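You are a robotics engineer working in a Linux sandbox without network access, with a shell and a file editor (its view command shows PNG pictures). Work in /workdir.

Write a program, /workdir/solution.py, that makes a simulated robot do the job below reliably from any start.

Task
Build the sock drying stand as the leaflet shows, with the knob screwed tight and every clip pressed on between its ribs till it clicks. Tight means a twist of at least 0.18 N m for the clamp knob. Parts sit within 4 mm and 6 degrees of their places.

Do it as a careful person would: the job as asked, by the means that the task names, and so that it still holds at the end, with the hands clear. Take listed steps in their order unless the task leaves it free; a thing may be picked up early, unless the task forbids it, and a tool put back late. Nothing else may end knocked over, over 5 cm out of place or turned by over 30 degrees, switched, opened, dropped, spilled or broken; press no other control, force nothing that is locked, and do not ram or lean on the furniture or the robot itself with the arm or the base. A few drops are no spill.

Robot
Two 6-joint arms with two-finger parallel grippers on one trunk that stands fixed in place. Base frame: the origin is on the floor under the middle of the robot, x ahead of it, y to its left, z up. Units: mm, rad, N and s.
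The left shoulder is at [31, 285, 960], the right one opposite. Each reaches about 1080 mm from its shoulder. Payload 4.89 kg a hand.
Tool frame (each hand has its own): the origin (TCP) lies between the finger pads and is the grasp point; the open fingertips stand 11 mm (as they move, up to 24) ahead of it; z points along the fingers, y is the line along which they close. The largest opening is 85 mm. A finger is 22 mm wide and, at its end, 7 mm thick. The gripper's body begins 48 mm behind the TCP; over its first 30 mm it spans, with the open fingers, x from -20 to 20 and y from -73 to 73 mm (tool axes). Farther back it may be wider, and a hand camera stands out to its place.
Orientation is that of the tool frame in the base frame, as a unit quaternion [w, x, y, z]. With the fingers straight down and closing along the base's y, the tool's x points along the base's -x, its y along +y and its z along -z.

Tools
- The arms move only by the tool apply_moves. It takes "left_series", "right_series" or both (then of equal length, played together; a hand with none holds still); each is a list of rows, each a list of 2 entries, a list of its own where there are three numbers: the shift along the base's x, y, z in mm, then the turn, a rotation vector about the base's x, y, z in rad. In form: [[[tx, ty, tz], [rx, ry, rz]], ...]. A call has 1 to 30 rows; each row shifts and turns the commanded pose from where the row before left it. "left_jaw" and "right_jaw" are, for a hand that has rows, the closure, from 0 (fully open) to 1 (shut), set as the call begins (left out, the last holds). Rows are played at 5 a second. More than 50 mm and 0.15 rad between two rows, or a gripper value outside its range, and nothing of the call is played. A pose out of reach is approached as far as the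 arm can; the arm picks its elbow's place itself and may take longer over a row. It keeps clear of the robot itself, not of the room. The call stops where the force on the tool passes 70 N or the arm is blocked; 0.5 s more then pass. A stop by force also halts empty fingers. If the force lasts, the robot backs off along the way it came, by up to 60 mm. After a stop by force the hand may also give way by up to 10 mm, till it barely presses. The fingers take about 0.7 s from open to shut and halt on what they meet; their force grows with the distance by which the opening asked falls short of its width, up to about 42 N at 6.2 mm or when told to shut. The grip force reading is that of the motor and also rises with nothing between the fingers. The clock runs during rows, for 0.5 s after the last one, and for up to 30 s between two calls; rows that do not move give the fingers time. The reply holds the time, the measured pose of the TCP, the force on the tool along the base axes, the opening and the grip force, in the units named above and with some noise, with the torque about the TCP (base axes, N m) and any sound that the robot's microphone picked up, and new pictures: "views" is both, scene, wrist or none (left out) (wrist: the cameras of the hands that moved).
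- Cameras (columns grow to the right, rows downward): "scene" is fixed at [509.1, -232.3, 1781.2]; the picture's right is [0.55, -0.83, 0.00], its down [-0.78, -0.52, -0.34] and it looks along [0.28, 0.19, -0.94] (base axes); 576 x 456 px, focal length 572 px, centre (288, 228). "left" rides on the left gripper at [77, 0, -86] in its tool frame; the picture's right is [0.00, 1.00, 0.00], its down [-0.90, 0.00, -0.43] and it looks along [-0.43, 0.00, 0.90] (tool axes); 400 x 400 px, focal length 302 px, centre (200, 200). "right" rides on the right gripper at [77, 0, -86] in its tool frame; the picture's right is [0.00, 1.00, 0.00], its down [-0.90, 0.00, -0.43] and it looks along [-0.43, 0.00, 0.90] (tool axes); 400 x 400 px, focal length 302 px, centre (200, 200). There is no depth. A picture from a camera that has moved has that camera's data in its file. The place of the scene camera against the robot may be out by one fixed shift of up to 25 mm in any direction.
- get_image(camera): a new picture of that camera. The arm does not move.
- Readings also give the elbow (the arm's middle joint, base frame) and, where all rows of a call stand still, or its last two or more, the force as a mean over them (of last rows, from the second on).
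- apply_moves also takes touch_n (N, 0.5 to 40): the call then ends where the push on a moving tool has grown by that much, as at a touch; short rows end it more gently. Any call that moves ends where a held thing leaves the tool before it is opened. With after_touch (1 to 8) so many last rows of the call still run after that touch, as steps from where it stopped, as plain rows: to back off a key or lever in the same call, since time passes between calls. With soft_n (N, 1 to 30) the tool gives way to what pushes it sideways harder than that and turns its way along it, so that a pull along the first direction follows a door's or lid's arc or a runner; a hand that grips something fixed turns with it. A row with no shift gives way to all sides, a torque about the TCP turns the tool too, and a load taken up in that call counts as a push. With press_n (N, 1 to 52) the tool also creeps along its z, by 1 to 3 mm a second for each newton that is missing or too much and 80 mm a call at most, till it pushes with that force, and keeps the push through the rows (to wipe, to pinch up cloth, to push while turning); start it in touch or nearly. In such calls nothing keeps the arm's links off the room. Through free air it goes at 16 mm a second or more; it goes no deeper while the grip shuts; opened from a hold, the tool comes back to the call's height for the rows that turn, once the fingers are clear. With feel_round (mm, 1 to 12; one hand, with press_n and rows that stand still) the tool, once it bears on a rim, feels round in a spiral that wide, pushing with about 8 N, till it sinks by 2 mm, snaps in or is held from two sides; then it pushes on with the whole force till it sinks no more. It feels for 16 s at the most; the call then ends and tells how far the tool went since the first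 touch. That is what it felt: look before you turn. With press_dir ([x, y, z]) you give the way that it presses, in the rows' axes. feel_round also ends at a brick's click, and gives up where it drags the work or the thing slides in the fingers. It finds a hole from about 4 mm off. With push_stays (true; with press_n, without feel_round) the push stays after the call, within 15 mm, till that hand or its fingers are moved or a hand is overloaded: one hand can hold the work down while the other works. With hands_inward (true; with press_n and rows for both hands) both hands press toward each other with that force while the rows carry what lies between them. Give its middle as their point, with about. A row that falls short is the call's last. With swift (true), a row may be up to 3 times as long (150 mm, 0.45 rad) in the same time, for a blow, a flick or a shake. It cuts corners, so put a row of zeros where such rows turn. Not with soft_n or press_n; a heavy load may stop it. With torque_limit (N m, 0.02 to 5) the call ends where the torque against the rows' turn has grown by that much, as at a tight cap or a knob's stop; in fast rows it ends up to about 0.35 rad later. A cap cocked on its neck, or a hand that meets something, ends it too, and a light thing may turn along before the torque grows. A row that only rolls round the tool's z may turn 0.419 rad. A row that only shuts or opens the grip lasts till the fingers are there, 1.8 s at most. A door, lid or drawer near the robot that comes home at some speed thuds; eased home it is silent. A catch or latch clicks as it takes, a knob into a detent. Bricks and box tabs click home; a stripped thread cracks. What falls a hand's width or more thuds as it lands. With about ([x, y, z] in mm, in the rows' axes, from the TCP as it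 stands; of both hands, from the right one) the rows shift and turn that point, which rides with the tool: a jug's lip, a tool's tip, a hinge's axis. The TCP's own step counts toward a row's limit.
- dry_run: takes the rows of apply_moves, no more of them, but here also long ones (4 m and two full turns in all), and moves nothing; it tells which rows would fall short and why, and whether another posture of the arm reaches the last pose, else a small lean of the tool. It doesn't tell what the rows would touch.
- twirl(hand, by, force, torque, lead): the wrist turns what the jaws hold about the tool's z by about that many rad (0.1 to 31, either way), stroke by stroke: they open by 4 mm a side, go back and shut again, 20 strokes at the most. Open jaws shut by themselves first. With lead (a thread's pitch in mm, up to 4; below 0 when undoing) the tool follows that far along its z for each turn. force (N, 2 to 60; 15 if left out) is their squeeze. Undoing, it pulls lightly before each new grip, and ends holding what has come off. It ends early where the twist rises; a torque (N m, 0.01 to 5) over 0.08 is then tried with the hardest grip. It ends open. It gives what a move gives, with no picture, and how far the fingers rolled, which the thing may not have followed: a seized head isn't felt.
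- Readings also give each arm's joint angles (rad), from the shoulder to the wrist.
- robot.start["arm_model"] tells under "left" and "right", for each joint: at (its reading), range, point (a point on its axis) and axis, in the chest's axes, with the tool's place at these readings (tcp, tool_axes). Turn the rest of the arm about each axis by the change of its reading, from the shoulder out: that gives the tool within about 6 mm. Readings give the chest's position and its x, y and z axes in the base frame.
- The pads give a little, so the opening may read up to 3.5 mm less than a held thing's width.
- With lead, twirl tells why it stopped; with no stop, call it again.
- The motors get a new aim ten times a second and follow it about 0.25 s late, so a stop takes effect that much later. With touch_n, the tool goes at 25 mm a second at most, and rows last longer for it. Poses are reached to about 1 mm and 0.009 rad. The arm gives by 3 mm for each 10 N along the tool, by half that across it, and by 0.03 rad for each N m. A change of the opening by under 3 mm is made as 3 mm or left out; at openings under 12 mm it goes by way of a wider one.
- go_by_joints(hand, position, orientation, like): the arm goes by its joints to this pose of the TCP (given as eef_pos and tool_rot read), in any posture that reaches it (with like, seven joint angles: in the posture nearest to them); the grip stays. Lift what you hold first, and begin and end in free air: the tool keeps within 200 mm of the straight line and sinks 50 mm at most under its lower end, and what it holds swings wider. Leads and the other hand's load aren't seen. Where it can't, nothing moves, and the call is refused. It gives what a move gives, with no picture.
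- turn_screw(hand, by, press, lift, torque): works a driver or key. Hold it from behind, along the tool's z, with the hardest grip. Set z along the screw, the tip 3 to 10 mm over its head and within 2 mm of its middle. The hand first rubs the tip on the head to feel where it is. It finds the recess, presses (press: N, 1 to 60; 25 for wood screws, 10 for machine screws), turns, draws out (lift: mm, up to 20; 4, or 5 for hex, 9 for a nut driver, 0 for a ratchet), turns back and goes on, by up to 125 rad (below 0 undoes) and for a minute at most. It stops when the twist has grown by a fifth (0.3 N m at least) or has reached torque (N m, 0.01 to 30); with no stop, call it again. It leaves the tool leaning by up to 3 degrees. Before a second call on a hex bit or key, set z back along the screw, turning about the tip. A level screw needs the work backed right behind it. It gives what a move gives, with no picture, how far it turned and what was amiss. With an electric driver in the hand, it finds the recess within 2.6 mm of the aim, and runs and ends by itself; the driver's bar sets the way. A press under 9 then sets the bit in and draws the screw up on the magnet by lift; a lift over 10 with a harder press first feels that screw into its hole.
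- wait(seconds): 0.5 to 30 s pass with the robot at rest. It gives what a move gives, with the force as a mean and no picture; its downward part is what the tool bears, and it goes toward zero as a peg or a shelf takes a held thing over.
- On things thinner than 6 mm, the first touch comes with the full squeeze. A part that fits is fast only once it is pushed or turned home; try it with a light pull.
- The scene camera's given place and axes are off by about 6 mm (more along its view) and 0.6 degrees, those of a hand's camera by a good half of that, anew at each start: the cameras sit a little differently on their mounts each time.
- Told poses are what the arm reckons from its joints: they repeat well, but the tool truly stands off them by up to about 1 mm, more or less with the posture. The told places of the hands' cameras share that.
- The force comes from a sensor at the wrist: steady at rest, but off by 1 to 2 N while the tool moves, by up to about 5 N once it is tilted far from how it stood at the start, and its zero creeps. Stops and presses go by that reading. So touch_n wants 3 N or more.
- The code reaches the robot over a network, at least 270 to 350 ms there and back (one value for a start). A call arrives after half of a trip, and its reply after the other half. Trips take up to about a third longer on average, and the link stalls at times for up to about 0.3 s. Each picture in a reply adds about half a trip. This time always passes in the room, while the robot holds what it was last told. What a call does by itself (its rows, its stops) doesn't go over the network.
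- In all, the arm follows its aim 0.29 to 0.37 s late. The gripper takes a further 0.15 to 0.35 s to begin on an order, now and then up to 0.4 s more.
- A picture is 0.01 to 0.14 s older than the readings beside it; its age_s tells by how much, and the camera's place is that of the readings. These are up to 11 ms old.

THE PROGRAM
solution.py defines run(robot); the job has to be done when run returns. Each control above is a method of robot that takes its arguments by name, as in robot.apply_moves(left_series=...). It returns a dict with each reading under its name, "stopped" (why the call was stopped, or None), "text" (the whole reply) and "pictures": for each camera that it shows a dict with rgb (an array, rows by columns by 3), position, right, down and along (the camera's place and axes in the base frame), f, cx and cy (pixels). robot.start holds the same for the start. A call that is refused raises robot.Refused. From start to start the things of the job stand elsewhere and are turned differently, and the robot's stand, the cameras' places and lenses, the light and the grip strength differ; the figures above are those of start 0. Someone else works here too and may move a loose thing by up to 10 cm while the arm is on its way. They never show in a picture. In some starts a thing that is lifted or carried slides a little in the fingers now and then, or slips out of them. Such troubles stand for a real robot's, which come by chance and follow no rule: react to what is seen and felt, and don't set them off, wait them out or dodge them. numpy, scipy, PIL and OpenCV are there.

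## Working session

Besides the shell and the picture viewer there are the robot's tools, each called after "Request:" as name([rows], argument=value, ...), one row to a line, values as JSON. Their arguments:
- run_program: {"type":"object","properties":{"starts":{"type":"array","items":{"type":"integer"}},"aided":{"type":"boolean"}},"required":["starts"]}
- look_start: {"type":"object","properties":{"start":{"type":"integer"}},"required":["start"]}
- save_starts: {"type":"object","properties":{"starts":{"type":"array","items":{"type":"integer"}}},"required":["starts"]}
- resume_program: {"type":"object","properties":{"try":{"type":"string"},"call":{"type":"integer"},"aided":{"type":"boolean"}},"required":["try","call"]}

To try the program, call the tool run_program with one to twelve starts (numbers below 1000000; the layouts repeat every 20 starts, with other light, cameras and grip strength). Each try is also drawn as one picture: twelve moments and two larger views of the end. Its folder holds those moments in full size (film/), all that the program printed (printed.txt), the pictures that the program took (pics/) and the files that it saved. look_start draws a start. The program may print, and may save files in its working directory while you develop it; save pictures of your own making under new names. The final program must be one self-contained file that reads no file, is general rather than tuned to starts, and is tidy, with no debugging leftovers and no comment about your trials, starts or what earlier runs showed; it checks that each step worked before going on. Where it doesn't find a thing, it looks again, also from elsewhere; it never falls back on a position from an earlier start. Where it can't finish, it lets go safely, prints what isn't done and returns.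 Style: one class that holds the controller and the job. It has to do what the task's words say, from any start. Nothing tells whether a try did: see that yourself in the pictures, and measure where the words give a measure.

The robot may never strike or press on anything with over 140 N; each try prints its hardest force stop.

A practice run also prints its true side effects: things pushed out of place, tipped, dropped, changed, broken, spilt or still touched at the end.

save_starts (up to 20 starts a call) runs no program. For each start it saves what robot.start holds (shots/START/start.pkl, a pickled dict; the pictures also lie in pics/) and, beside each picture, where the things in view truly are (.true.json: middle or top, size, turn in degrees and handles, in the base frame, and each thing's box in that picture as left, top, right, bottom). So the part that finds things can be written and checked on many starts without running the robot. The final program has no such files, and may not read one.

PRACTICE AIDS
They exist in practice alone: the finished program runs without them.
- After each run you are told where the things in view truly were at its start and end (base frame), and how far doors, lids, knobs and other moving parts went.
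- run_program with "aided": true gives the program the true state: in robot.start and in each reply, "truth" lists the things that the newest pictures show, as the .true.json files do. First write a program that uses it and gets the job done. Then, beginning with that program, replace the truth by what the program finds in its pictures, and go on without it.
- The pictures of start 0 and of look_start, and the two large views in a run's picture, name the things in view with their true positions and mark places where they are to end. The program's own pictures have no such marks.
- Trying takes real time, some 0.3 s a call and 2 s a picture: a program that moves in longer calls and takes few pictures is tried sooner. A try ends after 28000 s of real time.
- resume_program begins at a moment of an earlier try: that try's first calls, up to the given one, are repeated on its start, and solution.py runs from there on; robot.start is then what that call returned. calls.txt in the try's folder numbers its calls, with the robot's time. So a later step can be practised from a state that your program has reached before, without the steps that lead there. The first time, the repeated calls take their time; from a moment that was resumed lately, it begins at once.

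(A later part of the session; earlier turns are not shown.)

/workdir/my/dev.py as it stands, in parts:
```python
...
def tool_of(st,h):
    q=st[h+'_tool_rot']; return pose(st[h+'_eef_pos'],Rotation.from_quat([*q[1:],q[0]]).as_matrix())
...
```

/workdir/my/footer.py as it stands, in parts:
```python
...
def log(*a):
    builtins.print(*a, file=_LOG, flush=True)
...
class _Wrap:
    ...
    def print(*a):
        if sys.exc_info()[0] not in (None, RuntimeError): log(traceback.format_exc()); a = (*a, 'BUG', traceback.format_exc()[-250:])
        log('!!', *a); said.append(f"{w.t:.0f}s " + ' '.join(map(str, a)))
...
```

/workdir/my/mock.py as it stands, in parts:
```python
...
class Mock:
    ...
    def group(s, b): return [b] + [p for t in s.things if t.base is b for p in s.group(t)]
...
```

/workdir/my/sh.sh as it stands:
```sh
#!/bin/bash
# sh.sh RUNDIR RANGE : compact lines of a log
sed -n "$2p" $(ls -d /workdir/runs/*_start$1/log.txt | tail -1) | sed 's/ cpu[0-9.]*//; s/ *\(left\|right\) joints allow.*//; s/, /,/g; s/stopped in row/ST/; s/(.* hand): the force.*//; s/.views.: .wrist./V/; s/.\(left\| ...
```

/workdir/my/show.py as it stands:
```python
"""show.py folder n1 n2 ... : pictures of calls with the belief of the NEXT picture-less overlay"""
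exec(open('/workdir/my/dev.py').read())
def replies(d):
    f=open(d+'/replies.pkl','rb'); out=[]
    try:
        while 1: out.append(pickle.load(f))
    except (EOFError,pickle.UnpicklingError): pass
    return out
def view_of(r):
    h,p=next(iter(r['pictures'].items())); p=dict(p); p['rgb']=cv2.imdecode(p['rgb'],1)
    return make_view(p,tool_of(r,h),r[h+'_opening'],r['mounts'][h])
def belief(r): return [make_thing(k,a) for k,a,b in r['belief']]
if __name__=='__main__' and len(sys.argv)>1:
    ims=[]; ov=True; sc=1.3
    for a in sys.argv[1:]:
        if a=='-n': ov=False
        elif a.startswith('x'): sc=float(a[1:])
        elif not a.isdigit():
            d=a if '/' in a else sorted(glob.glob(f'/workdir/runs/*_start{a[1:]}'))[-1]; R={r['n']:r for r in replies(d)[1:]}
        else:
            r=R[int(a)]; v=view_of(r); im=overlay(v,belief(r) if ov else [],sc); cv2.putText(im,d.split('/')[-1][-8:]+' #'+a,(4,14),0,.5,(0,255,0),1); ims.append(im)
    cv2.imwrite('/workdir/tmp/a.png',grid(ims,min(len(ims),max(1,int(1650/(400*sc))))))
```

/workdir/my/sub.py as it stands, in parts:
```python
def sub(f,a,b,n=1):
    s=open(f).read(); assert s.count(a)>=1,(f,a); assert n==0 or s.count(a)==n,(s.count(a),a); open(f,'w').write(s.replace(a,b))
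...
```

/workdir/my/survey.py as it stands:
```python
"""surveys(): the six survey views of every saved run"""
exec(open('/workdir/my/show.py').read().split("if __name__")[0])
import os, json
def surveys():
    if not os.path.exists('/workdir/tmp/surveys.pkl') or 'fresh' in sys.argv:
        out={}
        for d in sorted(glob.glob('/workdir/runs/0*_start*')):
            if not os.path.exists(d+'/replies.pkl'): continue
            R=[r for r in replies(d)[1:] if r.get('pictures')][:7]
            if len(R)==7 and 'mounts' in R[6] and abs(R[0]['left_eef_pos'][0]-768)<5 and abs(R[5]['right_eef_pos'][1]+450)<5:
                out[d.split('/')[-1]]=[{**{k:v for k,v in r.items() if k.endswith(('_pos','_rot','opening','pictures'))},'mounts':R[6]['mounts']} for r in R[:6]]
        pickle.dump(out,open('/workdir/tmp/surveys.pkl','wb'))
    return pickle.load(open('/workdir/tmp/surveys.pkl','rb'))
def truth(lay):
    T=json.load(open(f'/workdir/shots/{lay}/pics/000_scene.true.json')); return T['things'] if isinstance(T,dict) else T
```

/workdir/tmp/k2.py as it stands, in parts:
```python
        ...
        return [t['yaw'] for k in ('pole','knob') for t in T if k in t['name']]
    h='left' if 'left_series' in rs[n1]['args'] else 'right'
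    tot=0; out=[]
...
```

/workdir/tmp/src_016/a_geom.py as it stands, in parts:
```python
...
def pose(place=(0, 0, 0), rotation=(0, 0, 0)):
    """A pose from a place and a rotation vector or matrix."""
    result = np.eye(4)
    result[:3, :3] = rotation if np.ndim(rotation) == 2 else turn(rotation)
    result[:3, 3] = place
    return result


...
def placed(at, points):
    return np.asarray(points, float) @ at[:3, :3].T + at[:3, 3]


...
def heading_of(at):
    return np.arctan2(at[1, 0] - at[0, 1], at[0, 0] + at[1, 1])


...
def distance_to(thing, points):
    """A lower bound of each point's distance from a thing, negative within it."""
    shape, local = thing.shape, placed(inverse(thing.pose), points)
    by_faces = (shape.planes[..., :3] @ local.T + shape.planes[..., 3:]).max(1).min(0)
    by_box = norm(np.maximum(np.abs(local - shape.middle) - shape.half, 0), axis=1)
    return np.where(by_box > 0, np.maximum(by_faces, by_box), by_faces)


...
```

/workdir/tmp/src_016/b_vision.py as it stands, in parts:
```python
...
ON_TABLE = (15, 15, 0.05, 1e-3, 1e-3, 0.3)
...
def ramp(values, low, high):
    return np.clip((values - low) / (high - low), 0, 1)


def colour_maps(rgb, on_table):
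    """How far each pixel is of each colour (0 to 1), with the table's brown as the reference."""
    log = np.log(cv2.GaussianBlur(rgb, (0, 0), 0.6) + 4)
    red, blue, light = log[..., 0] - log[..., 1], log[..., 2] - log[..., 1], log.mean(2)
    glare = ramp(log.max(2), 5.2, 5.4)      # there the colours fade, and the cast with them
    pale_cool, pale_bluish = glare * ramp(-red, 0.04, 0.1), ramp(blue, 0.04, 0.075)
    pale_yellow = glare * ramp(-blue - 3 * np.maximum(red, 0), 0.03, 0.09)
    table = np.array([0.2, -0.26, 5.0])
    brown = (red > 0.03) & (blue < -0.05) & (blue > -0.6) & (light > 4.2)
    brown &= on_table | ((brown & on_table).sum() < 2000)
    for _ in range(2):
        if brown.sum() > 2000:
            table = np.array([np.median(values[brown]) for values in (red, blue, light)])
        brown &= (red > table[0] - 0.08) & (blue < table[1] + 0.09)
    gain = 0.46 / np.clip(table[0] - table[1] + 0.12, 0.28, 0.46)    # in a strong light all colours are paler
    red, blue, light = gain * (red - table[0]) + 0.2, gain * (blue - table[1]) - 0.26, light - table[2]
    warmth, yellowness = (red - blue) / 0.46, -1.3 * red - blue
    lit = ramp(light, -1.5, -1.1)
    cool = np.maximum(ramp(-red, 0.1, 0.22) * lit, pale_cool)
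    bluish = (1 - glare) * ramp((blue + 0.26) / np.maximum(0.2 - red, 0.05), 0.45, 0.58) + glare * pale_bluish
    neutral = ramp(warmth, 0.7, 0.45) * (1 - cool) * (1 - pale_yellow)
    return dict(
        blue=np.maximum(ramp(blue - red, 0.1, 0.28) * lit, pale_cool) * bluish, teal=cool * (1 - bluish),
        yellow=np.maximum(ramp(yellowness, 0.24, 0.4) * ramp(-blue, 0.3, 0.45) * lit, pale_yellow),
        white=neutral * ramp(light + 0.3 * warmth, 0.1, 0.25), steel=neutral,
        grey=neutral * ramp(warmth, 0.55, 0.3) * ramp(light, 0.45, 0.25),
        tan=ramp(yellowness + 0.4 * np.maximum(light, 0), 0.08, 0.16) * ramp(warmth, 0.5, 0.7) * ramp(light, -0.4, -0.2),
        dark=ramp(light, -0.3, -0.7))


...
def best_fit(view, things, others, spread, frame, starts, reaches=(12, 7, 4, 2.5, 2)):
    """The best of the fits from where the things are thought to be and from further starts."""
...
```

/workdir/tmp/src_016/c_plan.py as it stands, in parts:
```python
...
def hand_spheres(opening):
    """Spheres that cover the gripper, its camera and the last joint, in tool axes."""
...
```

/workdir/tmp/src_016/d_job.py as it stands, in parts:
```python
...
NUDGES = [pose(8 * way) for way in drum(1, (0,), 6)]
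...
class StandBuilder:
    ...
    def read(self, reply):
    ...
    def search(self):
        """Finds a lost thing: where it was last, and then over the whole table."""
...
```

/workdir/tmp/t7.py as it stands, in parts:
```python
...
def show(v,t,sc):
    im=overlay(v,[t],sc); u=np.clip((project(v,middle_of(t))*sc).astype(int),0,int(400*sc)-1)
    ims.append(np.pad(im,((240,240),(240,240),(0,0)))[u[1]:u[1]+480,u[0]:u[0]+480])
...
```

```bash
cd /workdir; export OPENBLAS_NUM_THREADS=1; cat my/cases.py; cat my/score.py; cat my/cshow.py; grep -n "'views'" runs/016_start300/log.txt | awk -F: '$1>148 && $1<235' | sed 's/.*#\([0-9]*\) .*/\1/' | tr '\n' ' '
```

```text
"""cases.py RUN: pictures with the things whose belief agrees with the truth -> tmp/casesRUN.pkl"""
exec(open('/workdir/my/show.py').read().split("if __name__")[0])
def mid(t): return middle_of(t) if t.kind!='arm' else placed(t.pose,(62,0,-1.5))
out=[]
for d in sorted(glob.glob(f'runs/{sys.argv[1]}_*')):
    R=[r for r in replies(d)[1:] if r['pictures']]
    if len(R)<8: continue
    for i,r in enumerate(R):
        T=r.get('truth'); T=T['things'] if isinstance(T,dict) else T
        if not T: continue
        good=[];bad=[]
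        for t in T:
            k=kind_of(t)
            c=[(b,bb[2]) for rr in R[i:i+2]+R[6:7] for b,bb in zip(belief(rr),rr['belief']) if b.kind==k and norm(mid(b)-t['centre'])<4.5 and abs(np.degrees(np.arccos(np.clip(b.pose[2,2],-1,1)))-t['tilt'])<4]
            if c:
                b,base=min(c,key=lambda b:norm(mid(b[0])-t['centre'])); good.append((k,b.pose,base,t))
            else: bad.append(t)
        h=next(iter(r['pictures']))
        rr={k:r[k] for k in ('pictures','n',h+'_eef_pos',h+'_tool_rot',h+'_opening')}; rr['mounts']=R[max(i,7)]['mounts']
        out.append(dict(start=d.split('start')[-1],r=rr,good=good,bad=bad,fixed=[(k,a) for k,a,b in R[max(i,6)]['belief'] if k in('leaflet','batten')]))
pickle.dump(out,open(f'tmp/cases{sys.argv[1]}.pkl','wb')); print(len(out))
"""score.py RUN [find]: share of the fits of things that are truly there; with find, how find() does"""
exec(open('/workdir/my/show.py').read().split("if __name__")[0])
import collections, multiprocessing
def mid(t): return middle_of(t) if t.kind!='arm' else placed(t.pose,(62,0,-1.5))
C=[c for run in sys.argv[1].split(',') for c in pickle.load(open(f'tmp/cases{run}.pkl','rb'))]
def work(j):
    c=C[j]; r=c['r']; v=view_of(r); out=[]
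    things=[make_thing(k,a) for k,a,b,t in c['good']]; fixed=[make_thing(k,a) for k,a in c['fixed'] if k=='leaflet' or not any(t.kind==k for t in things)]
    if 'find' in sys.argv:
        if r[next(iter(r['pictures']))+'_opening']<84 or j%2: return out
        for t in [g[3] for g in c['good']]+c['bad']:
            k=kind_of(t); m=np.array(t['centre'])
            if k not in RESTS or t['foot_top_z'][0]>770 or k=='pole' and t['tilt']<45: continue
            px=project(v,m)
            if abs(px[0]-200)>110 or not 70<px[1]<230 or norm(v.eye-m)>450 or (k in('foot','batten') and r['n']<7): continue
            oth=[x for x in things if norm(mid(x)-m)>6]+[f for f in fixed if f.kind!=k]
            f=[x for x in find([v],k,oth,1,m) if norm(mid(x)-m)<60]
            ok=f and norm(mid(f[0])-m)<6 and abs(np.degrees(np.arccos(np.clip(f[0].pose[2,2],-1,1)))-t['tilt'])<6
            out.append((k,'ok' if ok else 'wrong' if f else 'none',c['start'],r['n'],t['centre'],t['tilt']))
        return out
    for th,(k,a,base,t) in zip(things,c['good']):
        m=middle_of(th)
        if norm(v.eye-m)>300 or np.abs(project(v,m)-v.centre).max()>140: continue
        res=fit(v,[th],[v.gripper]+without(things,th)+fixed,(2,2,1.5,.01,.01,.03))
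        where='built' if base else 'held' if t['foot_top_z'][0]>775 else 'lying'
        if res.count>25: out.append((k+' '+where,res.share,res.weakest,c['start'],r['n'],res.count))
    return out
with multiprocessing.Pool(2) as p: O=[o for os_ in p.map(work,range(len(C)),8) for o in os_]
G=collections.defaultdict(list)
for o in O: G[o[0]].append(o)
for k in sorted(G):
    if 'find' in sys.argv:
        print(k,collections.Counter(o[1] for o in G[k]),[f'{o[2]}#{o[3]}{o[1][0]}' for o in G[k] if o[1]!='ok'][:16])
    else:
        s=np.array([o[1] for o in G[k]]); w=np.array([o[2] for o in G[k]]); low=sorted(G[k],key=lambda o:o[1])[:6]
        print(f'{k:13s} n{len(s):4d} share p2 {np.percentile(s,2):.2f} p10 {np.percentile(s,10):.2f} med {np.median(s):.2f} fail {((s<.6)|(w<.3)).mean():.3f}',' '.join(f'{o[3]}#{o[4]}:{o[1]:.2f}' for o in low))
"""cshow.py 246l 112#5 ...: picture and colour maps"""
exec(open('/workdir/my/show.py').read().split("if __name__")[0])
ims=[]
for a in sys.argv[1:]:
    if '#' in a:
        s,n=a.split('#'); v=view_of({r['n']:r for r in replies(sorted(glob.glob(f'/workdir/runs/*_start{s}'))[-1])[1:]}[int(n)])
    else:
        h=HANDS[a[-1]=='r']; st=pickle.load(open(f'/workdir/shots/{a[:-1]}/start.pkl','rb')); v=make_view(st['pictures'][h],tool_of(st,h),85,0*X)
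    im=np.hstack([v.rgb[...,::-1].astype(np.uint8),mapimg(v)]); cv2.putText(im,a,(4,14),0,.5,(0,255,0),1); ims.append(im)
cv2.imwrite('/workdir/tmp/a.png',grid(ims,2))
91 92 93 96 97 101 103 108 110 111 112 113 114 115 116 117 118 
```

```bash
cd /workdir; export OPENBLAS_NUM_THREADS=1; python3 my/cshow.py 300#92 300#93 300#111 300#113 300#3 305#113; grep -n "def mapimg" -A10 my/dev.py
```

```text
14:def mapimg(v):
15-    o=np.zeros(v.rgb.shape,np.float32)
16-    for k,c in COL.items(): o+=v.maps[k][...,None]*np.array(c,np.float32)
17-    o=np.clip(o,0,255).astype(np.uint8)
18-    g=silhouette(v,v.gripper.shape,v.gripper.pose); cv2.drawContours(o,cv2.findContours(g,cv2.RETR_LIST,cv2.CHAIN_APPROX_NONE)[0],-1,(0,255,0),1)
19-    return o
20-
21-def truth_of(S):
22-    out={}
23-    for sh in S:
24-        T=sh['truth']; T=T['things'] if isinstance(T,dict) else T
```

View /workdir/tmp/a.png

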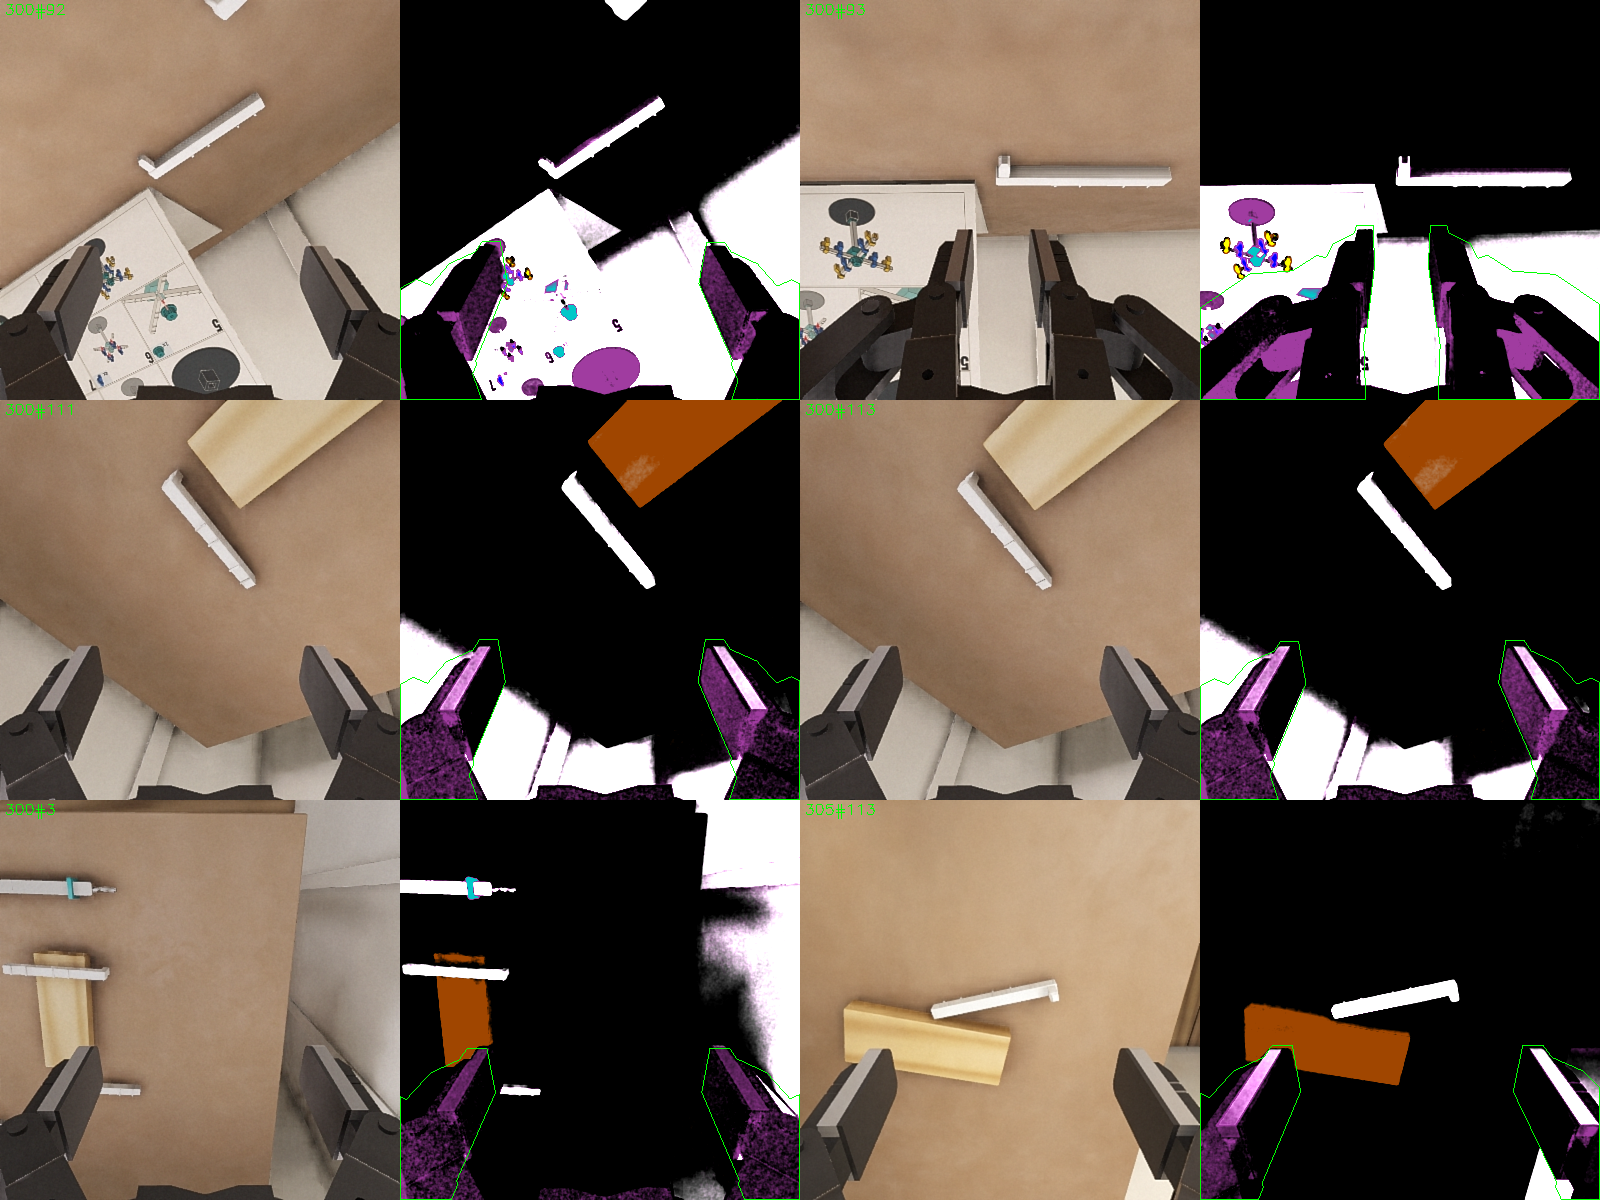

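```bash
cd /workdir; export OPENBLAS_NUM_THREADS=1; cat > tmp/t1.py <<'E'
exec(open('/workdir/my/show.py').read().split("if __name__")[0])
R={r['n']:r for r in replies('runs/016_start304')[1:]}
r=R[282]; B=belief(r); T=r['truth']; T=T['things'] if isinstance(T,dict) else T
print([(t['name'],t['centre'],t['yaw'],t.get('size')) for t in T])
bat=[b for b in B if b.kind=='batten'][0]; print(bat.pose.round(2))
for n in (283,287):
    tool=tool_of(R[n],'left'); S=hand_spheres(39); c=placed(tool,S[:,:3]); g=distance_to(bat,c)-S[:,3]
    k=np.argsort(g)[:4]; print(n,g[k].round(1),S[k].round(1).tolist(),'table',(c[:,2]-S[:,3]-740).min().round(1), R[n]['left_contact_force'],R[n]['left_wrist_torque'],R[n]['text'][:300].replace('\n',' '))
    print(tool.round(2))
E
python3 tmp/t1.py 2>&1 | cut -c1-700
my/sh.sh 304 796,830 200 | grep -v "found_seated\|^search" | cut -c1-190
python3 - <<'E'
import re,glob,collections,numpy as np
G=collections.defaultdict(list)
for f in glob.glob('/workdir/runs/01[06]_*/log.txt'):
    L=open(f).read().split('\n'); w=None
    for i,l in enumerate(L):
        m=re.match(r'carry_out plan\((\w+)@.* w([\d.]+) ',l)
        if m: w=(m.group(1),float(m.group(2))); first=True
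        if l.startswith('take') and w and first:
            first=False
            for k in L[i+1:i+5]:
                m=re.search(r"jaw': 1.0.* o([\d.]+)",k)
                if m: G[w].append(float(m.group(1))-w[1]); break
for w in sorted(G):
    v=np.array(G[w]); v=v[v>-w[1]+1]; print(w,len(v),np.sort(v)[[0,min(1,len(v)-1),len(v)//2,-min(2,len(v)),-1]].round(1))
E
```

```text
[('stand foot', [722.0, -45.0, 762.0], -13.0, [170.0, 170.0, 44.0]), ('square pole', [722.0, -47.0, 868.0], 167.0, [26.0, 26.0, 231.0]), ('arm hub', [721.0, -49.0, 942.0], 77.0, [58.0, 58.0, 24.0]), ('stand arm', [801.0, -68.0, 952.0], -13.0, [136.0, 12.0, 37.0]), ('stand arm', [703.0, -128.0, 951.0], -103.0, [136.0, 12.0, 37.0]), ('stand arm', [740.0, 31.0, 954.0], 77.0, [136.0, 12.0, 37.0]), ('stand arm', [642.0, -29.0, 952.0], 166.0, [136.0, 12.0, 37.0]), ('clamp knob', [721.0, -50.0, 979.0], 111.0, [48.0, 48.0, 22.0]), ('blue sock clip', [792.0, -65.0, 947.0], -13.0, [16.0, 46.0, 53.0]), ('blue sock clip', [651.0, -31.0, 947.0], 167.0, [16.0, 46.0, 53.0]), ('blue sock clip', [705.0, -119
[[ 4.0000e-02 -1.0000e+00  0.0000e+00  8.4117e+02]
 [ 1.0000e+00  4.0000e-02 -0.0000e+00  4.2293e+02]
 [-0.0000e+00  0.0000e+00  1.0000e+00  7.4000e+02]
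 [ 0.0000e+00  0.0000e+00  0.0000e+00  1.0000e+00]]
283 [ 7.8 16.1 17.4 18.1] [[0.0, 0.0, -105.0, 49.0], [0.0, -53.0, -68.0, 24.0], [0.0, -25.0, -68.0, 23.0], [0.0, 0.0, -70.0, 23.0]] table 8.8 [-1.2, 0.9, 3.3] [0.31, -0.05, 0.11] time_s: 912.5 left_eef_pos: [747.5, 318.5, 768.1] left_tool_rot: [-0.354, -0.611, 0.614, -0.352] left_contact_force: [-1.2, 0.9, 3.3] left_wrist_torque: [0.31, -0.05, 0.11] left_opening: 38.9 left_grasp_force: 0.1 left_joint angles: [-0.349, 0.89, 0.0, 1.499, 1.85, 0.623, 0.935] left_elbow: [373.0, 
[[-0.000e+00 -1.000e+00 -0.000e+00  7.475e+02]
 [-5.000e-01  1.000e-02 -8.700e-01  3.185e+02]
 [ 8.700e-01  0.000e+00 -5.000e-01  7.681e+02]
 [ 0.000e+00  0.000e+00  0.000e+00  1.000e+00]]
287 [ 7.8 16.6 17.8 18.6] [[0.0, 0.0, -105.0, 49.0], [0.0, -53.0, -68.0, 24.0], [0.0, -25.0, -68.0, 23.0], [0.0, 0.0, -70.0, 23.0]] table 8.8 [-0.3, 2.1, 2.0] [0.2, 0.0, 0.04] time_s: 929.1 left_eef_pos: [746.0, 317.0, 768.1] left_tool_rot: [-0.354, -0.611, 0.614, -0.353] left_contact_force: [-0.3, 2.1, 2.0] left_wrist_torque: [0.2, 0.0, 0.04] left_opening: 38.9 left_grasp_force: 0.0 left_joint angles: [-0.347, 0.888, 0.0, 1.506, 1.855, 0.623, 0.935] left_elbow: [372.1, 5
[[-0.000e+00 -1.000e+00 -0.000e+00  7.460e+02]
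 [-5.000e-01  0.000e+00 -8.700e-01  3.170e+02]
 [ 8.700e-01 -0.000e+00 -5.000e-01  7.681e+02]
 [ 0.000e+00  0.000e+00  0.000e+00  1.000e+00]]
    #353 t1220.3 l n14 {V,j0.0} p[745.9,276.1,962.2] F[0.2,0.3,-0.2] Tz-0.02 o85.1 g0.1
  restore yellow@[745.0,249.0,748.0] -> None err[-1.1,1.4,-0.0] yaw50/92.0 tilt90/90
carry_out plan(yellow@[745.0,249.0,748.0] up[-1.0,-0.0,0.0] left w21 dir[0.0,-0.87,-0.5] cost5.2 seat@[748.0,78.0,922.0])
    #354 t1224.5 l n14 {V,j0.54} p[744.9,426.3,830.1] F[-0.3,1.4,1.8] Tz0.04 o39.2 g0.0
  refit yellow@[746.0,250.0,748.0] -> fit(n118 s0.98 w0.98) err[-0.2,2.1,-0.0] yaw-87/92.0 tilt90/90
take left yellow@[746.0,250.0,748.0] .
    #355 t1231.4 l n29 {T} p[746.7,314.9,766.9] F[0.1,2.1,1.9] Tz0.0 o39.2 g0.1 ST 29 
    #356 t1233.7 l n7 {} p[747.1,427.2,830.5] F[-0.3,1.7,1.7] Tz0.03 o39.2 g0.1
!! Setback: the fingers did not get the yellow.
    #357 t1237.6 l n14 {V,j0.0} p[746.2,276.2,961.5] F[0.4,0.0,-0.6] Tz-0.02 o84.7 g0.3
  restore yellow@[745.0,249.0,748.0] -> None err[-1.1,1.8,-0.0] yaw4/92.0 tilt90/90
carry_out plan(yellow@[745.0,249.0,748.0] up[-1.0,-0.0,0.0] left w21 dir[0.0,-0.87,-0.5] cost4.8 seat@[748.0,78.0,922.0])
    #358 t1241.7 l n14 {V,j0.54} p[743.8,426.0,830.1] F[-0.5,1.7,2.2] Tz0.07 o39.2 g0.1
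  refit yellow@[745.0,250.0,748.0] -> fit(n119 s0.97 w0.94) err[-0.4,2.3,-0.0] yaw68/92.0 tilt90/90
take left yellow@[745.0,250.0,748.0] .
    #359 t1248.7 l n29 {T} p[746.9,312.5,765.5] F[0.0,2.9,2.4] Tz0.02 o39.2 g0.0
    #360 t1250.4 l n1 {j1.0} p[746.9,312.6,765.5] F[0.0,2.3,2.2] Tz0.02 o21.1 g32.7
seat_part left . [744.8,311.9,836.2] hd90.2 up[0.87,-0.0,-0.5]
    #361 t1256.3 l n23 {V} p[744.2,61.3,1053.5] F[0.2,0.2,-0.5] Tz-0.04 o21.1 g33.1
  see_held yellow@[747.0,76.0,989.0] -> None err[0.1,-1.3,1.7] yaw78/78.0 tilt1/1
  refit pole@[721.0,-44.0,752.0] -> fit(n209 s0.94 w0.88) err[-1.2,-0.0,-0.6] yaw-14/167.0 tilt1/1
  refit hub@[721.0,-48.0,930.0] -> fit(n209 s0.93 w0.86) err[-0.2,0.5,-0.2] yaw76/77.0 tilt1/1
  refit arm@[726.0,-29.0,954.0] -> fit(n209 s0.93 w0.86) err[-0.0,0.0,0.1] yaw77/77.0 tilt1/1
  refit arm@[716.0,-68.0,953.0] -> fit(n0 s0.00 w0.00) err[-1.8,-0.5,-0.6] yaw-103/-103.0 tilt1/1
  refit arm@[740.0,-54.0,954.0] -> fit(n0 s0.00 w0.00) err[-0.3,-0.3,-0.1] yaw-13/-13.0 tilt1/1
  refit arm@[701.0,-44.0,954.0] -> fit(n0 s0.00 w0.00) err[-0.8,0.1,0.8] yaw166/166.0 tilt1/1
    #362 t1258.7 l n3 {} p[747.4,60.2,1044.1] F[0.0,0.2,0.1] Tz-0.04 o21.1 g32.9
    #363 t1260.5 l n4 {T} p[746.9,59.7,1033.0] F[0.2,-0.1,-0.2] Tz-0.02 o21.1 g32.9
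    #364 t1265.8 l n22 {T} p[747.2,61.4,985.9] F[0.5,1.0,1.7] Tz-0.04 o21.1 g32.6 ST 22 
  push_home yellow@[751.0,77.0,922.0] -> True err[3.6,-0.7,-65.6] yaw78/78.0 tilt0/1
    #365 t1267.8 l n5 {'press_n': 20,'press_dir': [0,0,-1]} p[748.4,63.7,981.2] F[2.2,9.0,18.2] Tz-0.04 o21.1 g32.8

('arm', 8.0) 5 [-0.1  0.   0.   0.   0.1]
('arm', 12.0) 34 [-0.2 -0.2  0.   0.1  0.1]
('arm', 14.0) 64 [-2.  -0.1  0.   0.1  0.1]
('blue', 21.0) 109 [0.1 0.1 0.2 0.7 0.7]
('blue', 53.0) 2 [-0.2  0.2  0.2 -0.2  0.2]
('hub', 58.0) 33 [-0.1  0.   0.   0.1  0.4]
('knob', 34.5) 22 [-1.  -1.  -0.9  0.3  0.3]
('pole', 16.0) 26 [-0.1 -0.1  0.   0.1  0.1]
('yellow', 16.0) 9 [0.  0.  0.  0.1 0.1]
('yellow', 21.0) 96 [0.1 0.1 0.2 0.6 0.6]
('yellow', 53.0) 11 [-0.3 -0.3 -0.1  0.3  0.3]
```

```bash
cd /workdir; export OPENBLAS_NUM_THREADS=1; cat > tmp/t1.py <<'E'
exec(open('/workdir/my/show.py').read().split("if __name__")[0])
R={r['n']:r for r in replies('runs/016_start304')[1:]}
for n in range(282,360):
    r=R[n]
    if 'touch_n' in r['args']:
        goal=np.array(R[n-1]['left_eef_pos'])+np.sum([x[0] for x in r['args']['left_series']],0)
        print(n,r['left_eef_pos'],goal.round(1),r['left_contact_force'],r['left_wrist_torque'],(r['stopped'] or '')[:200] if n<290 else '')
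for n in (282,358):
    v=view_of(R[n]); bat=[b for b in belief(R[n]) if b.kind=='batten'][0]
    res=best_fit(v,[bat],[v.gripper],ON_TABLE,None,NUDGES); print(n,(res.motion@bat.pose)[:3,3].round(1),np.degrees(heading_of(res.motion@bat.pose)).round(1),res.share,res.count)
print(R[284]['left_wrist_torque'],R[284]['left_contact_force'])
E
python3 tmp/t1.py 2>&1 | cut -c1-330; python3 my/show.py s304 282 358 x1.9
```

```text
283 [747.5, 318.5, 768.1] [746.  311.8 764.2] [-1.2, 0.9, 3.3] [0.31, -0.05, 0.11] stopped in row 28 (left hand): the force on the tool changed by as much as was asked; the commanded pose now lies on the row's line, as far along as the tool got
287 [746.0, 317.0, 768.1] [745.9 312.5 764.2] [-0.3, 2.1, 2.0] [0.2, 0.0, 0.04] stopped in row 29 (left hand): the force on the tool changed by as much as was asked; the commanded pose now lies on the row's line, as far along as the tool got
291 [746.1, 316.2, 767.6] [745.8 311.7 764.2] [-0.1, 1.0, 2.9] [0.31, 0.0, 0.01] 
295 [745.7, 318.7, 767.9] [745.7 312.3 764.2] [-0.3, 1.6, 2.3] [0.24, 0.0, 0.05] 
299 [746.7, 317.9, 767.9] [745.9 312.2 764.2] [-0.3, 1.2, 1.9] [0.23, -0.02, 0.03] 
303 [746.1, 315.4, 768.0] [745.7 311.7 764.2] [-0.5, 1.8, 2.2] [0.21, -0.02, 0.07] 
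307 [746.5, 314.2, 767.7] [745.9 311.9 764.2] [-0.3, 1.5, 2.4] [0.25, -0.01, 0.02] 
311 [746.5, 315.2, 767.4] [745.9 311.9 764.2] [0.1, 1.4, 2.5] [0.27, 0.03, -0.01] 
315 [746.8, 318.3, 768.1] [745.9 312.  764.2] [-0.4, 1.5, 2.3] [0.25, -0.02, 0.05] 
319 [746.0, 315.7, 768.0] [745.8 311.9 764.2] [-0.3, 1.7, 2.0] [0.2, 0.0, 0.05] 
323 [746.1, 316.4, 767.8] [745.8 312.3 764.2] [-0.5, 1.9, 1.7] [0.17, -0.03, 0.06] 
327 [745.7, 316.5, 767.7] [745.8 312.4 764.2] [0.1, 1.5, 2.1] [0.22, 0.02, 0.0] 
331 [745.9, 318.8, 767.4] [745.8 312.2 764.2] [-0.1, 1.3, 1.9] [0.19, 0.02, 0.01] 
335 [745.8, 315.7, 768.2] [745.9 312.6 764.2] [-0.7, 1.0, 3.2] [0.32, -0.03, 0.06] 
339 [746.7, 316.2, 767.7] [746.  311.9 764.2] [-0.4, 1.6, 2.0] [0.22, -0.01, 0.05] 
343 [746.1, 316.3, 768.0] [745.7 312.  764.2] [-0.5, 1.8, 2.4] [0.25, -0.02, 0.05] 
347 [746.6, 317.0, 768.0] [745.9 311.4 764.2] [-1.4, 0.6, 4.0] [0.41, -0.07, 0.13] 
351 [746.2, 315.2, 767.7] [745.8 312.  764.2] [-0.2, 1.2, 1.9] [0.23, 0.0, 0.01] 
355 [746.7, 314.9, 766.9] [745.9 312.1 764.2] [0.1, 2.1, 1.9] [0.18, 0.02, 0.0] 
359 [746.9, 312.5, 765.5] [745.8 312.4 764.2] [0.0, 2.9, 2.4] [0.19, 0.03, 0.02] 
282 [841.3 425.7 740. ] 88.0 0.8299767560482847 73
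358 [842.9 437.3 740. ] 96.2 0.23530599045821837 58
[0.24, -0.01, 0.03] [-0.3, 1.5, 2.0]
```

View /workdir/tmp/a.png

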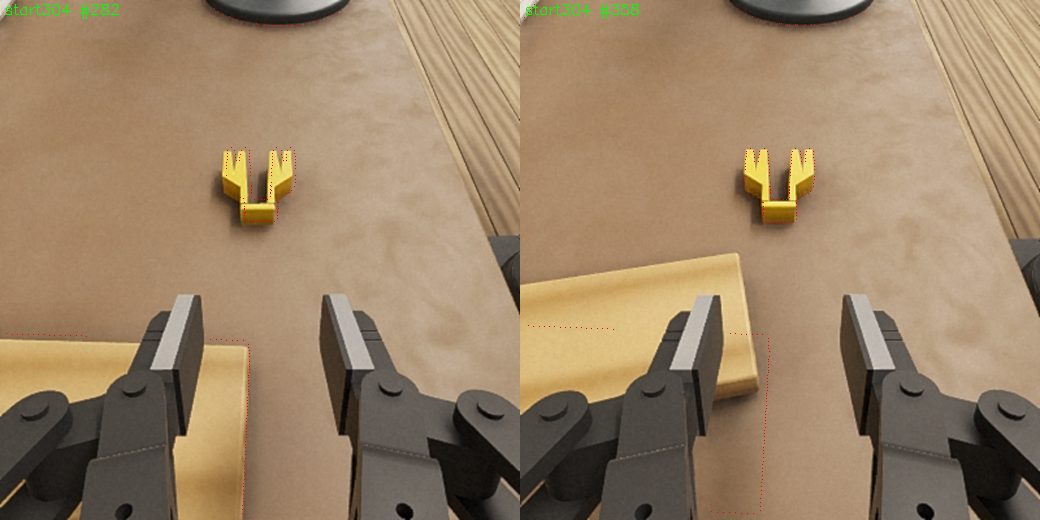

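```bash
cd /workdir; export OPENBLAS_NUM_THREADS=1; cat my/sub.py; sed -n 1,58p src/a_geom.py | sed -n '8,58p'; cat > tmp/t2.py <<'E'
exec(open('/workdir/my/show.py').read().split("if __name__")[0])
def line(s,n,x,y0,y1):
    v=view_of({r['n']:r for r in replies(sorted(glob.glob(f'/workdir/runs/*_start{s}'))[-1])[1:]}[n])
    for y in range(y0,y1,2):
        c=v.rgb[y-1:y+1,x-2:x+3].mean((0,1)); l=np.log(c+4)
        print(y,c.round(),'r%.2f b%.2f L%.2f'%(l[0]-l[1],l[2]-l[1],l.mean()),'white %.2f steel %.2f'%(v.maps['white'][y,x],v.maps['steel'][y,x]))
line(300,93,290,156,196)
E
python3 tmp/t2.py
```

```text
def sub(f,a,b,n=1):
    s=open(f).read(); assert s.count(a)>=1,(f,a); assert n==0 or s.count(a)==n,(s.count(a),a); open(f,'w').write(s.replace(a,b))
A,B,C,D=['/workdir/src/'+x for x in('a_geom.py','b_vision.py','c_plan.py','d_job.py')]
F,M='/workdir/my/footer.py','/workdir/my/mock.py'
import functools
import itertools
from types import SimpleNamespace as Record

import cv2
import numpy as np
from scipy.sparse.csgraph import dijkstra
from scipy.spatial import ConvexHull
from scipy.spatial.distance import cdist
from scipy.spatial.transform import Rotation

cv2.setNumThreads(1)

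# ---------------------------------------------------------------------------- geometry

X, Y, Z = np.eye(3)
QUARTER = np.pi / 2
DEGREE = np.pi / 180
TABLE = 740.0
HANDS = ("left", "right")
norm, inverse = np.linalg.norm, np.linalg.inv


def turn(vector):
    return cv2.Rodrigues(np.array(vector, float))[0]


def turn_between(start, end):
    """The rotation vector, in base axes, that turns one pose into another."""
    return Rotation.from_matrix(end[:3, :3] @ start[:3, :3].T).as_rotvec()


def pose(place=(0, 0, 0), rotation=(0, 0, 0)):
    """A pose from a place and a rotation vector or matrix."""
    result = np.eye(4)
    result[:3, :3] = rotation if np.ndim(rotation) == 2 else turn(rotation)
    result[:3, 3] = place
    return result


def shifted(start, shift):
    return pose(start[:3, 3] + shift, start[:3, :3])


def placed(at, points):
    return np.asarray(points, float) @ at[:3, :3].T + at[:3, 3]


def unit(vector):
    return vector / norm(vector, axis=-1, keepdims=True)

156 [162. 131. 106.] r0.21 b-0.20 L4.91 white 0.00 steel 0.00
158 [158. 126. 102.] r0.22 b-0.20 L4.87 white 0.00 steel 0.00
160 [151. 121.  97.] r0.22 b-0.21 L4.83 white 0.00 steel 0.00
162 [135. 107.  84.] r0.22 b-0.23 L4.71 white 0.00 steel 0.00
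164 [125.  99.  80.] r0.22 b-0.21 L4.64 white 0.00 steel 0.00
166 [117.  99.  86.] r0.16 b-0.14 L4.64 white 0.00 steel 0.15
168 [127. 115. 104.] r0.10 b-0.09 L4.78 white 0.00 steel 0.74
170 [136. 123. 114.] r0.09 b-0.08 L4.85 white 0.00 steel 0.83
172 [155. 143. 133.] r0.08 b-0.07 L4.99 white 0.42 steel 1.00
174 [164. 152. 141.] r0.07 b-0.07 L5.05 white 0.64 steel 1.00
176 [173. 161. 151.] r0.07 b-0.06 L5.11 white 0.90 steel 1.00
178 [199. 189. 182.] r0.05 b-0.04 L5.27 white 1.00 steel 1.00
180 [236. 229. 225.] r0.03 b-0.02 L5.45 white 1.00 steel 1.00
182 [238. 231. 228.] r0.03 b-0.01 L5.47 white 1.00 steel 1.00
184 [242. 235. 231.] r0.03 b-0.02 L5.48 white 1.00 steel 1.00
186 [195. 178. 165.] r0.09 b-0.07 L5.21 white 0.12 steel 0.17
188 [148. 119.  97.] r0.21 b-0.20 L4.82 white 0.00 steel 0.00
190 [152. 121.  97.] r0.22 b-0.22 L4.83 white 0.00 steel 0.00
192 [152. 121.  97.] r0.22 b-0.22 L4.83 white 0.00 steel 0.00
194 [152. 122.  97.] r0.22 b-0.22 L4.83 white 0.00 steel 0.00
```

```bash
cd /workdir; export OPENBLAS_NUM_THREADS=1; python3 my/cases.py 016; head -12 my/dev.py | cut -c1-200; time python3 my/score.py 010,016 | cut -c1-200;  time python3 my/score.py 010,016 find | cut -c1-300
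```

```text
1007
import sys,glob,pickle,time
exec(''.join(open(f).read() for f in sorted(glob.glob('/workdir/src/[a-d]_*.py'))))
def tool_of(st,h):
    q=st[h+'_tool_rot']; return pose(st[h+'_eef_pos'],Rotation.from_quat([*q[1:],q[0]]).as_matrix())
def load(run):
    return pickle.load(open(f'/workdir/runs/{run}/shots.pkl','rb'))
def vw(sh,mount=(0,0,0)):
    h=sh['cam']; return make_view(sh['pic'],tool_of(sh['state'],h),sh['state'][h+'_opening'],np.array(mount,float))
def grid(ims,cols):
    ims=list(ims)
    while len(ims)%cols: ims.append(np.zeros_like(ims[0]))
    return np.vstack([np.hstack(ims[k:k+cols]) for k in range(0,len(ims),cols)])
arm built     n 707 share p2 0.19 p10 0.75 med 0.96 fail 0.062 308#124:0.03 107#95:0.03 102#111:0.03 303#94:0.04 106#100:0.04 105#104:0.05
arm held      n 190 share p2 0.32 p10 0.67 med 0.86 fail 0.074 311#115:0.22 300#97:0.27 310#96:0.28 300#96:0.28 300#101:0.32 310#100:0.41
arm lying     n 155 share p2 0.54 p10 0.73 med 0.94 fail 0.039 109#101:0.39 109#103:0.44 304#26:0.50 305#18:0.53 106#17:0.60 102#56:0.60
batten lying  n   1 share p2 0.60 p10 0.60 med 0.60 fail 0.000 301#45:0.60
blue built    n 285 share p2 0.10 p10 0.79 med 0.94 fail 0.046 304#226:0.03 300#258:0.06 114#287:0.07 107#211:0.08 119#225:0.08 105#246:0.09
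blue held     n  20 share p2 0.88 p10 0.90 med 0.96 fail 0.000 114#165:0.88 102#199:0.88 117#232:0.91 114#175:0.91 106#183:0.92 308#192:0.93
blue lying    n 241 share p2 0.54 p10 0.86 med 0.95 fail 0.025 102#13:0.14 110#36:0.15 311#12:0.28 311#15:0.52 304#13:0.52 109#34:0.54
foot lying    n 137 share p2 0.71 p10 0.90 med 0.98 fail 0.000 109#44:0.60 304#126:0.71 109#38:0.71 300#8:0.71 109#8:0.79 117#58:0.84
hub built     n 397 share p2 0.19 p10 0.83 med 0.94 fail 0.043 301#241:0.02 117#309:0.02 103#233:0.04 303#219:0.09 316#241:0.10 118#164:0.15
hub held      n   5 share p2 0.96 p10 0.96 med 0.97 fail 0.000 105#38:0.96 312#51:0.96 114#45:0.97 305#45:0.99 110#109:1.00
hub lying     n  45 share p2 0.94 p10 0.98 med 0.99 fail 0.000 117#26:0.67 109#15:0.97 300#53:0.97 310#39:0.98 109#56:0.98 112#51:0.98
knob built    n 170 share p2 0.17 p10 0.67 med 0.83 fail 0.082 301#241:0.14 303#219:0.16 110#380:0.16 316#241:0.17 103#233:0.18 117#332:0.23
knob held     n  20 share p2 0.87 p10 0.91 med 0.96 fail 0.000 102#116:0.85 114#116:0.89 117#141:0.91 311#135:0.92 109#146:0.94 105#109:0.94
knob lying    n  36 share p2 0.74 p10 0.86 med 0.94 fail 0.028 109#34:0.56 312#124:0.81 310#108:0.82 109#30:0.84 300#151:0.87 310#39:0.88
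pole built    n  53 share p2 0.75 p10 0.83 med 0.93 fail 0.000 117#77:0.71 316#31:0.75 106#26:0.75 303#27:0.78 308#53:0.82 119#26:0.83
pole lying    n  45 share p2 0.65 p10 0.76 med 0.93 fail 0.000 107#29:0.63 103#28:0.65 102#35:0.66 300#51:0.75 114#35:0.76 109#55:0.76
yellow built  n  71 share p2 0.87 p10 0.91 med 0.95 fail 0.000 110#361:0.78 304#272:0.86 304#272:0.89 110#386:0.89 110#295:0.90 105#262:0.91
yellow held   n  12 share p2 0.86 p10 0.89 med 0.97 fail 0.000 102#279:0.85 308#253:0.89 303#197:0.92 119#214:0.93 107#186:0.96 118#216:0.97
yellow lying  n 276 share p2 0.79 p10 0.89 med 0.95 fail 0.014 117#48:0.28 300#12:0.33 117#34:0.49 312#19:0.54 110#272:0.65 310#196:0.76
arm Counter({'ok': 53, 'wrong': 36, 'none': 1}) ['109#104w', '112#120n', '300#111w', '300#113w', '300#115w', '313#105w', '313#107w', '313#123w', '315#61w', '315#67w', '315#73w', '315#79w', '315#85w', '315#91w', '315#106w', '315#112w']
blue Counter({'ok': 73, 'none': 2}) ['112#5n', '112#147n']
foot Counter({'ok': 38, 'none': 3}) ['114#180n', '114#182n', '114#185n']
hub Counter({'ok': 13}) []
knob Counter({'ok': 22, 'wrong': 1}) ['112#5w']
pole Counter({'ok': 18}) []
yellow Counter({'ok': 19}) []
real	0m44.756s
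user	1m17.250s
sys	0m9.444s

real	1m9.175s
user	2m5.687s
sys	0m9.691s
```

```bash
cd /workdir; export OPENBLAS_NUM_THREADS=1; python3 - <<'E'
exec(open('my/sub.py').read())
sub(B,'''        white=neutral * ramp(light + 0.3 * warmth, 0.1, 0.25), steel=neutral,
''','''        white=neutral * np.interp(light + 0.3 * warmth, (-0.3, -0.1, 0.1, 0.25), (0, 0.6, 0.6, 1)), steel=neutral,
''')
E
python3 my/score.py 010,016 | grep 'arm\|pole\|batten' | cut -c1-200;  python3 my/score.py 010,016 find | cut -c1-300;  python3 my/stest.py 2>&1 | tail -12 | cut -c1-200
```

```text
arm built     n 706 share p2 0.24 p10 0.76 med 0.97 fail 0.051 308#124:0.04 106#100:0.04 102#111:0.04 105#104:0.08 303#94:0.10 107#95:0.10
arm held      n 190 share p2 0.31 p10 0.68 med 0.89 fail 0.074 311#115:0.22 300#97:0.26 310#96:0.26 300#96:0.29 300#101:0.32 109#109:0.39
arm lying     n 155 share p2 0.64 p10 0.87 med 0.97 fail 0.019 109#101:0.48 109#103:0.58 304#26:0.63 301#45:0.64 102#56:0.65 308#61:0.69
batten lying  n   1 share p2 0.60 p10 0.60 med 0.60 fail 0.000 301#45:0.60
pole built    n  53 share p2 0.75 p10 0.83 med 0.93 fail 0.000 117#77:0.71 316#31:0.75 106#26:0.75 303#27:0.78 308#53:0.82 119#26:0.83
pole lying    n  45 share p2 0.65 p10 0.76 med 0.95 fail 0.000 107#29:0.63 103#28:0.65 102#35:0.66 300#51:0.75 114#35:0.76 109#55:0.76
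"""

The above exception was the direct cause of the following exception:

Traceback (most recent call last):
  File "/workdir/my/stest.py", line 34, in <module>
    for l in p.imap(one,names): print(l,flush=True)
             ~~~~~~^^^^^^^^^^^
cv2.error: OpenCV(4.12.0) /io/opencv/modules/imgproc/src/templmatch.cpp:1168: error: (-215:Assertion failed) (depth == CV_8U || depth == CV_32F) && type == _templ.type() && _img.dims() <= 2 in functio
multiprocessing.pool.RemoteTraceback: 
"""
Traceback (most recent call last):
  File "/workdir/my/score.py", line 17, in work
    f=[x for x in find([v],k,oth,1,m) if norm(mid(x)-m)<60]
                  ~~~~^^^^^^^^^^^^^^^
  File "<string>", line 614, in find
  File "<string>", line 506, in guesses
  File "<string>", line 506, in <genexpr>
cv2.error: OpenCV(4.12.0) /io/opencv/modules/imgproc/src/templmatch.cpp:1168: error: (-215:Assertion failed) (depth == CV_8U || depth == CV_32F) && type == _templ.type() && _img.dims() <= 2 in function 'matchTemplate'

"""

The above exception was the direct cause of the following exception:

Traceback (most recent call last):
  File "/workdir/my/score.py", line 28, in <module>
    with multiprocessing.Pool(2) as p: O=[o for os_ in p.map(work,range(len(C)),8) for o in os_]
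                                                       ~~~~~^^^^^^^^^^^^^^^^^^^^^^
cv2.error: OpenCV(4.12.0) /io/opencv/modules/imgproc/src/templmatch.cpp:1168: error: (-215:Assertion failed) (depth == CV_8U || depth == CV_32F) && type == _templ.type() && _img.dims() <= 2 in function 'matchTemplate'
```

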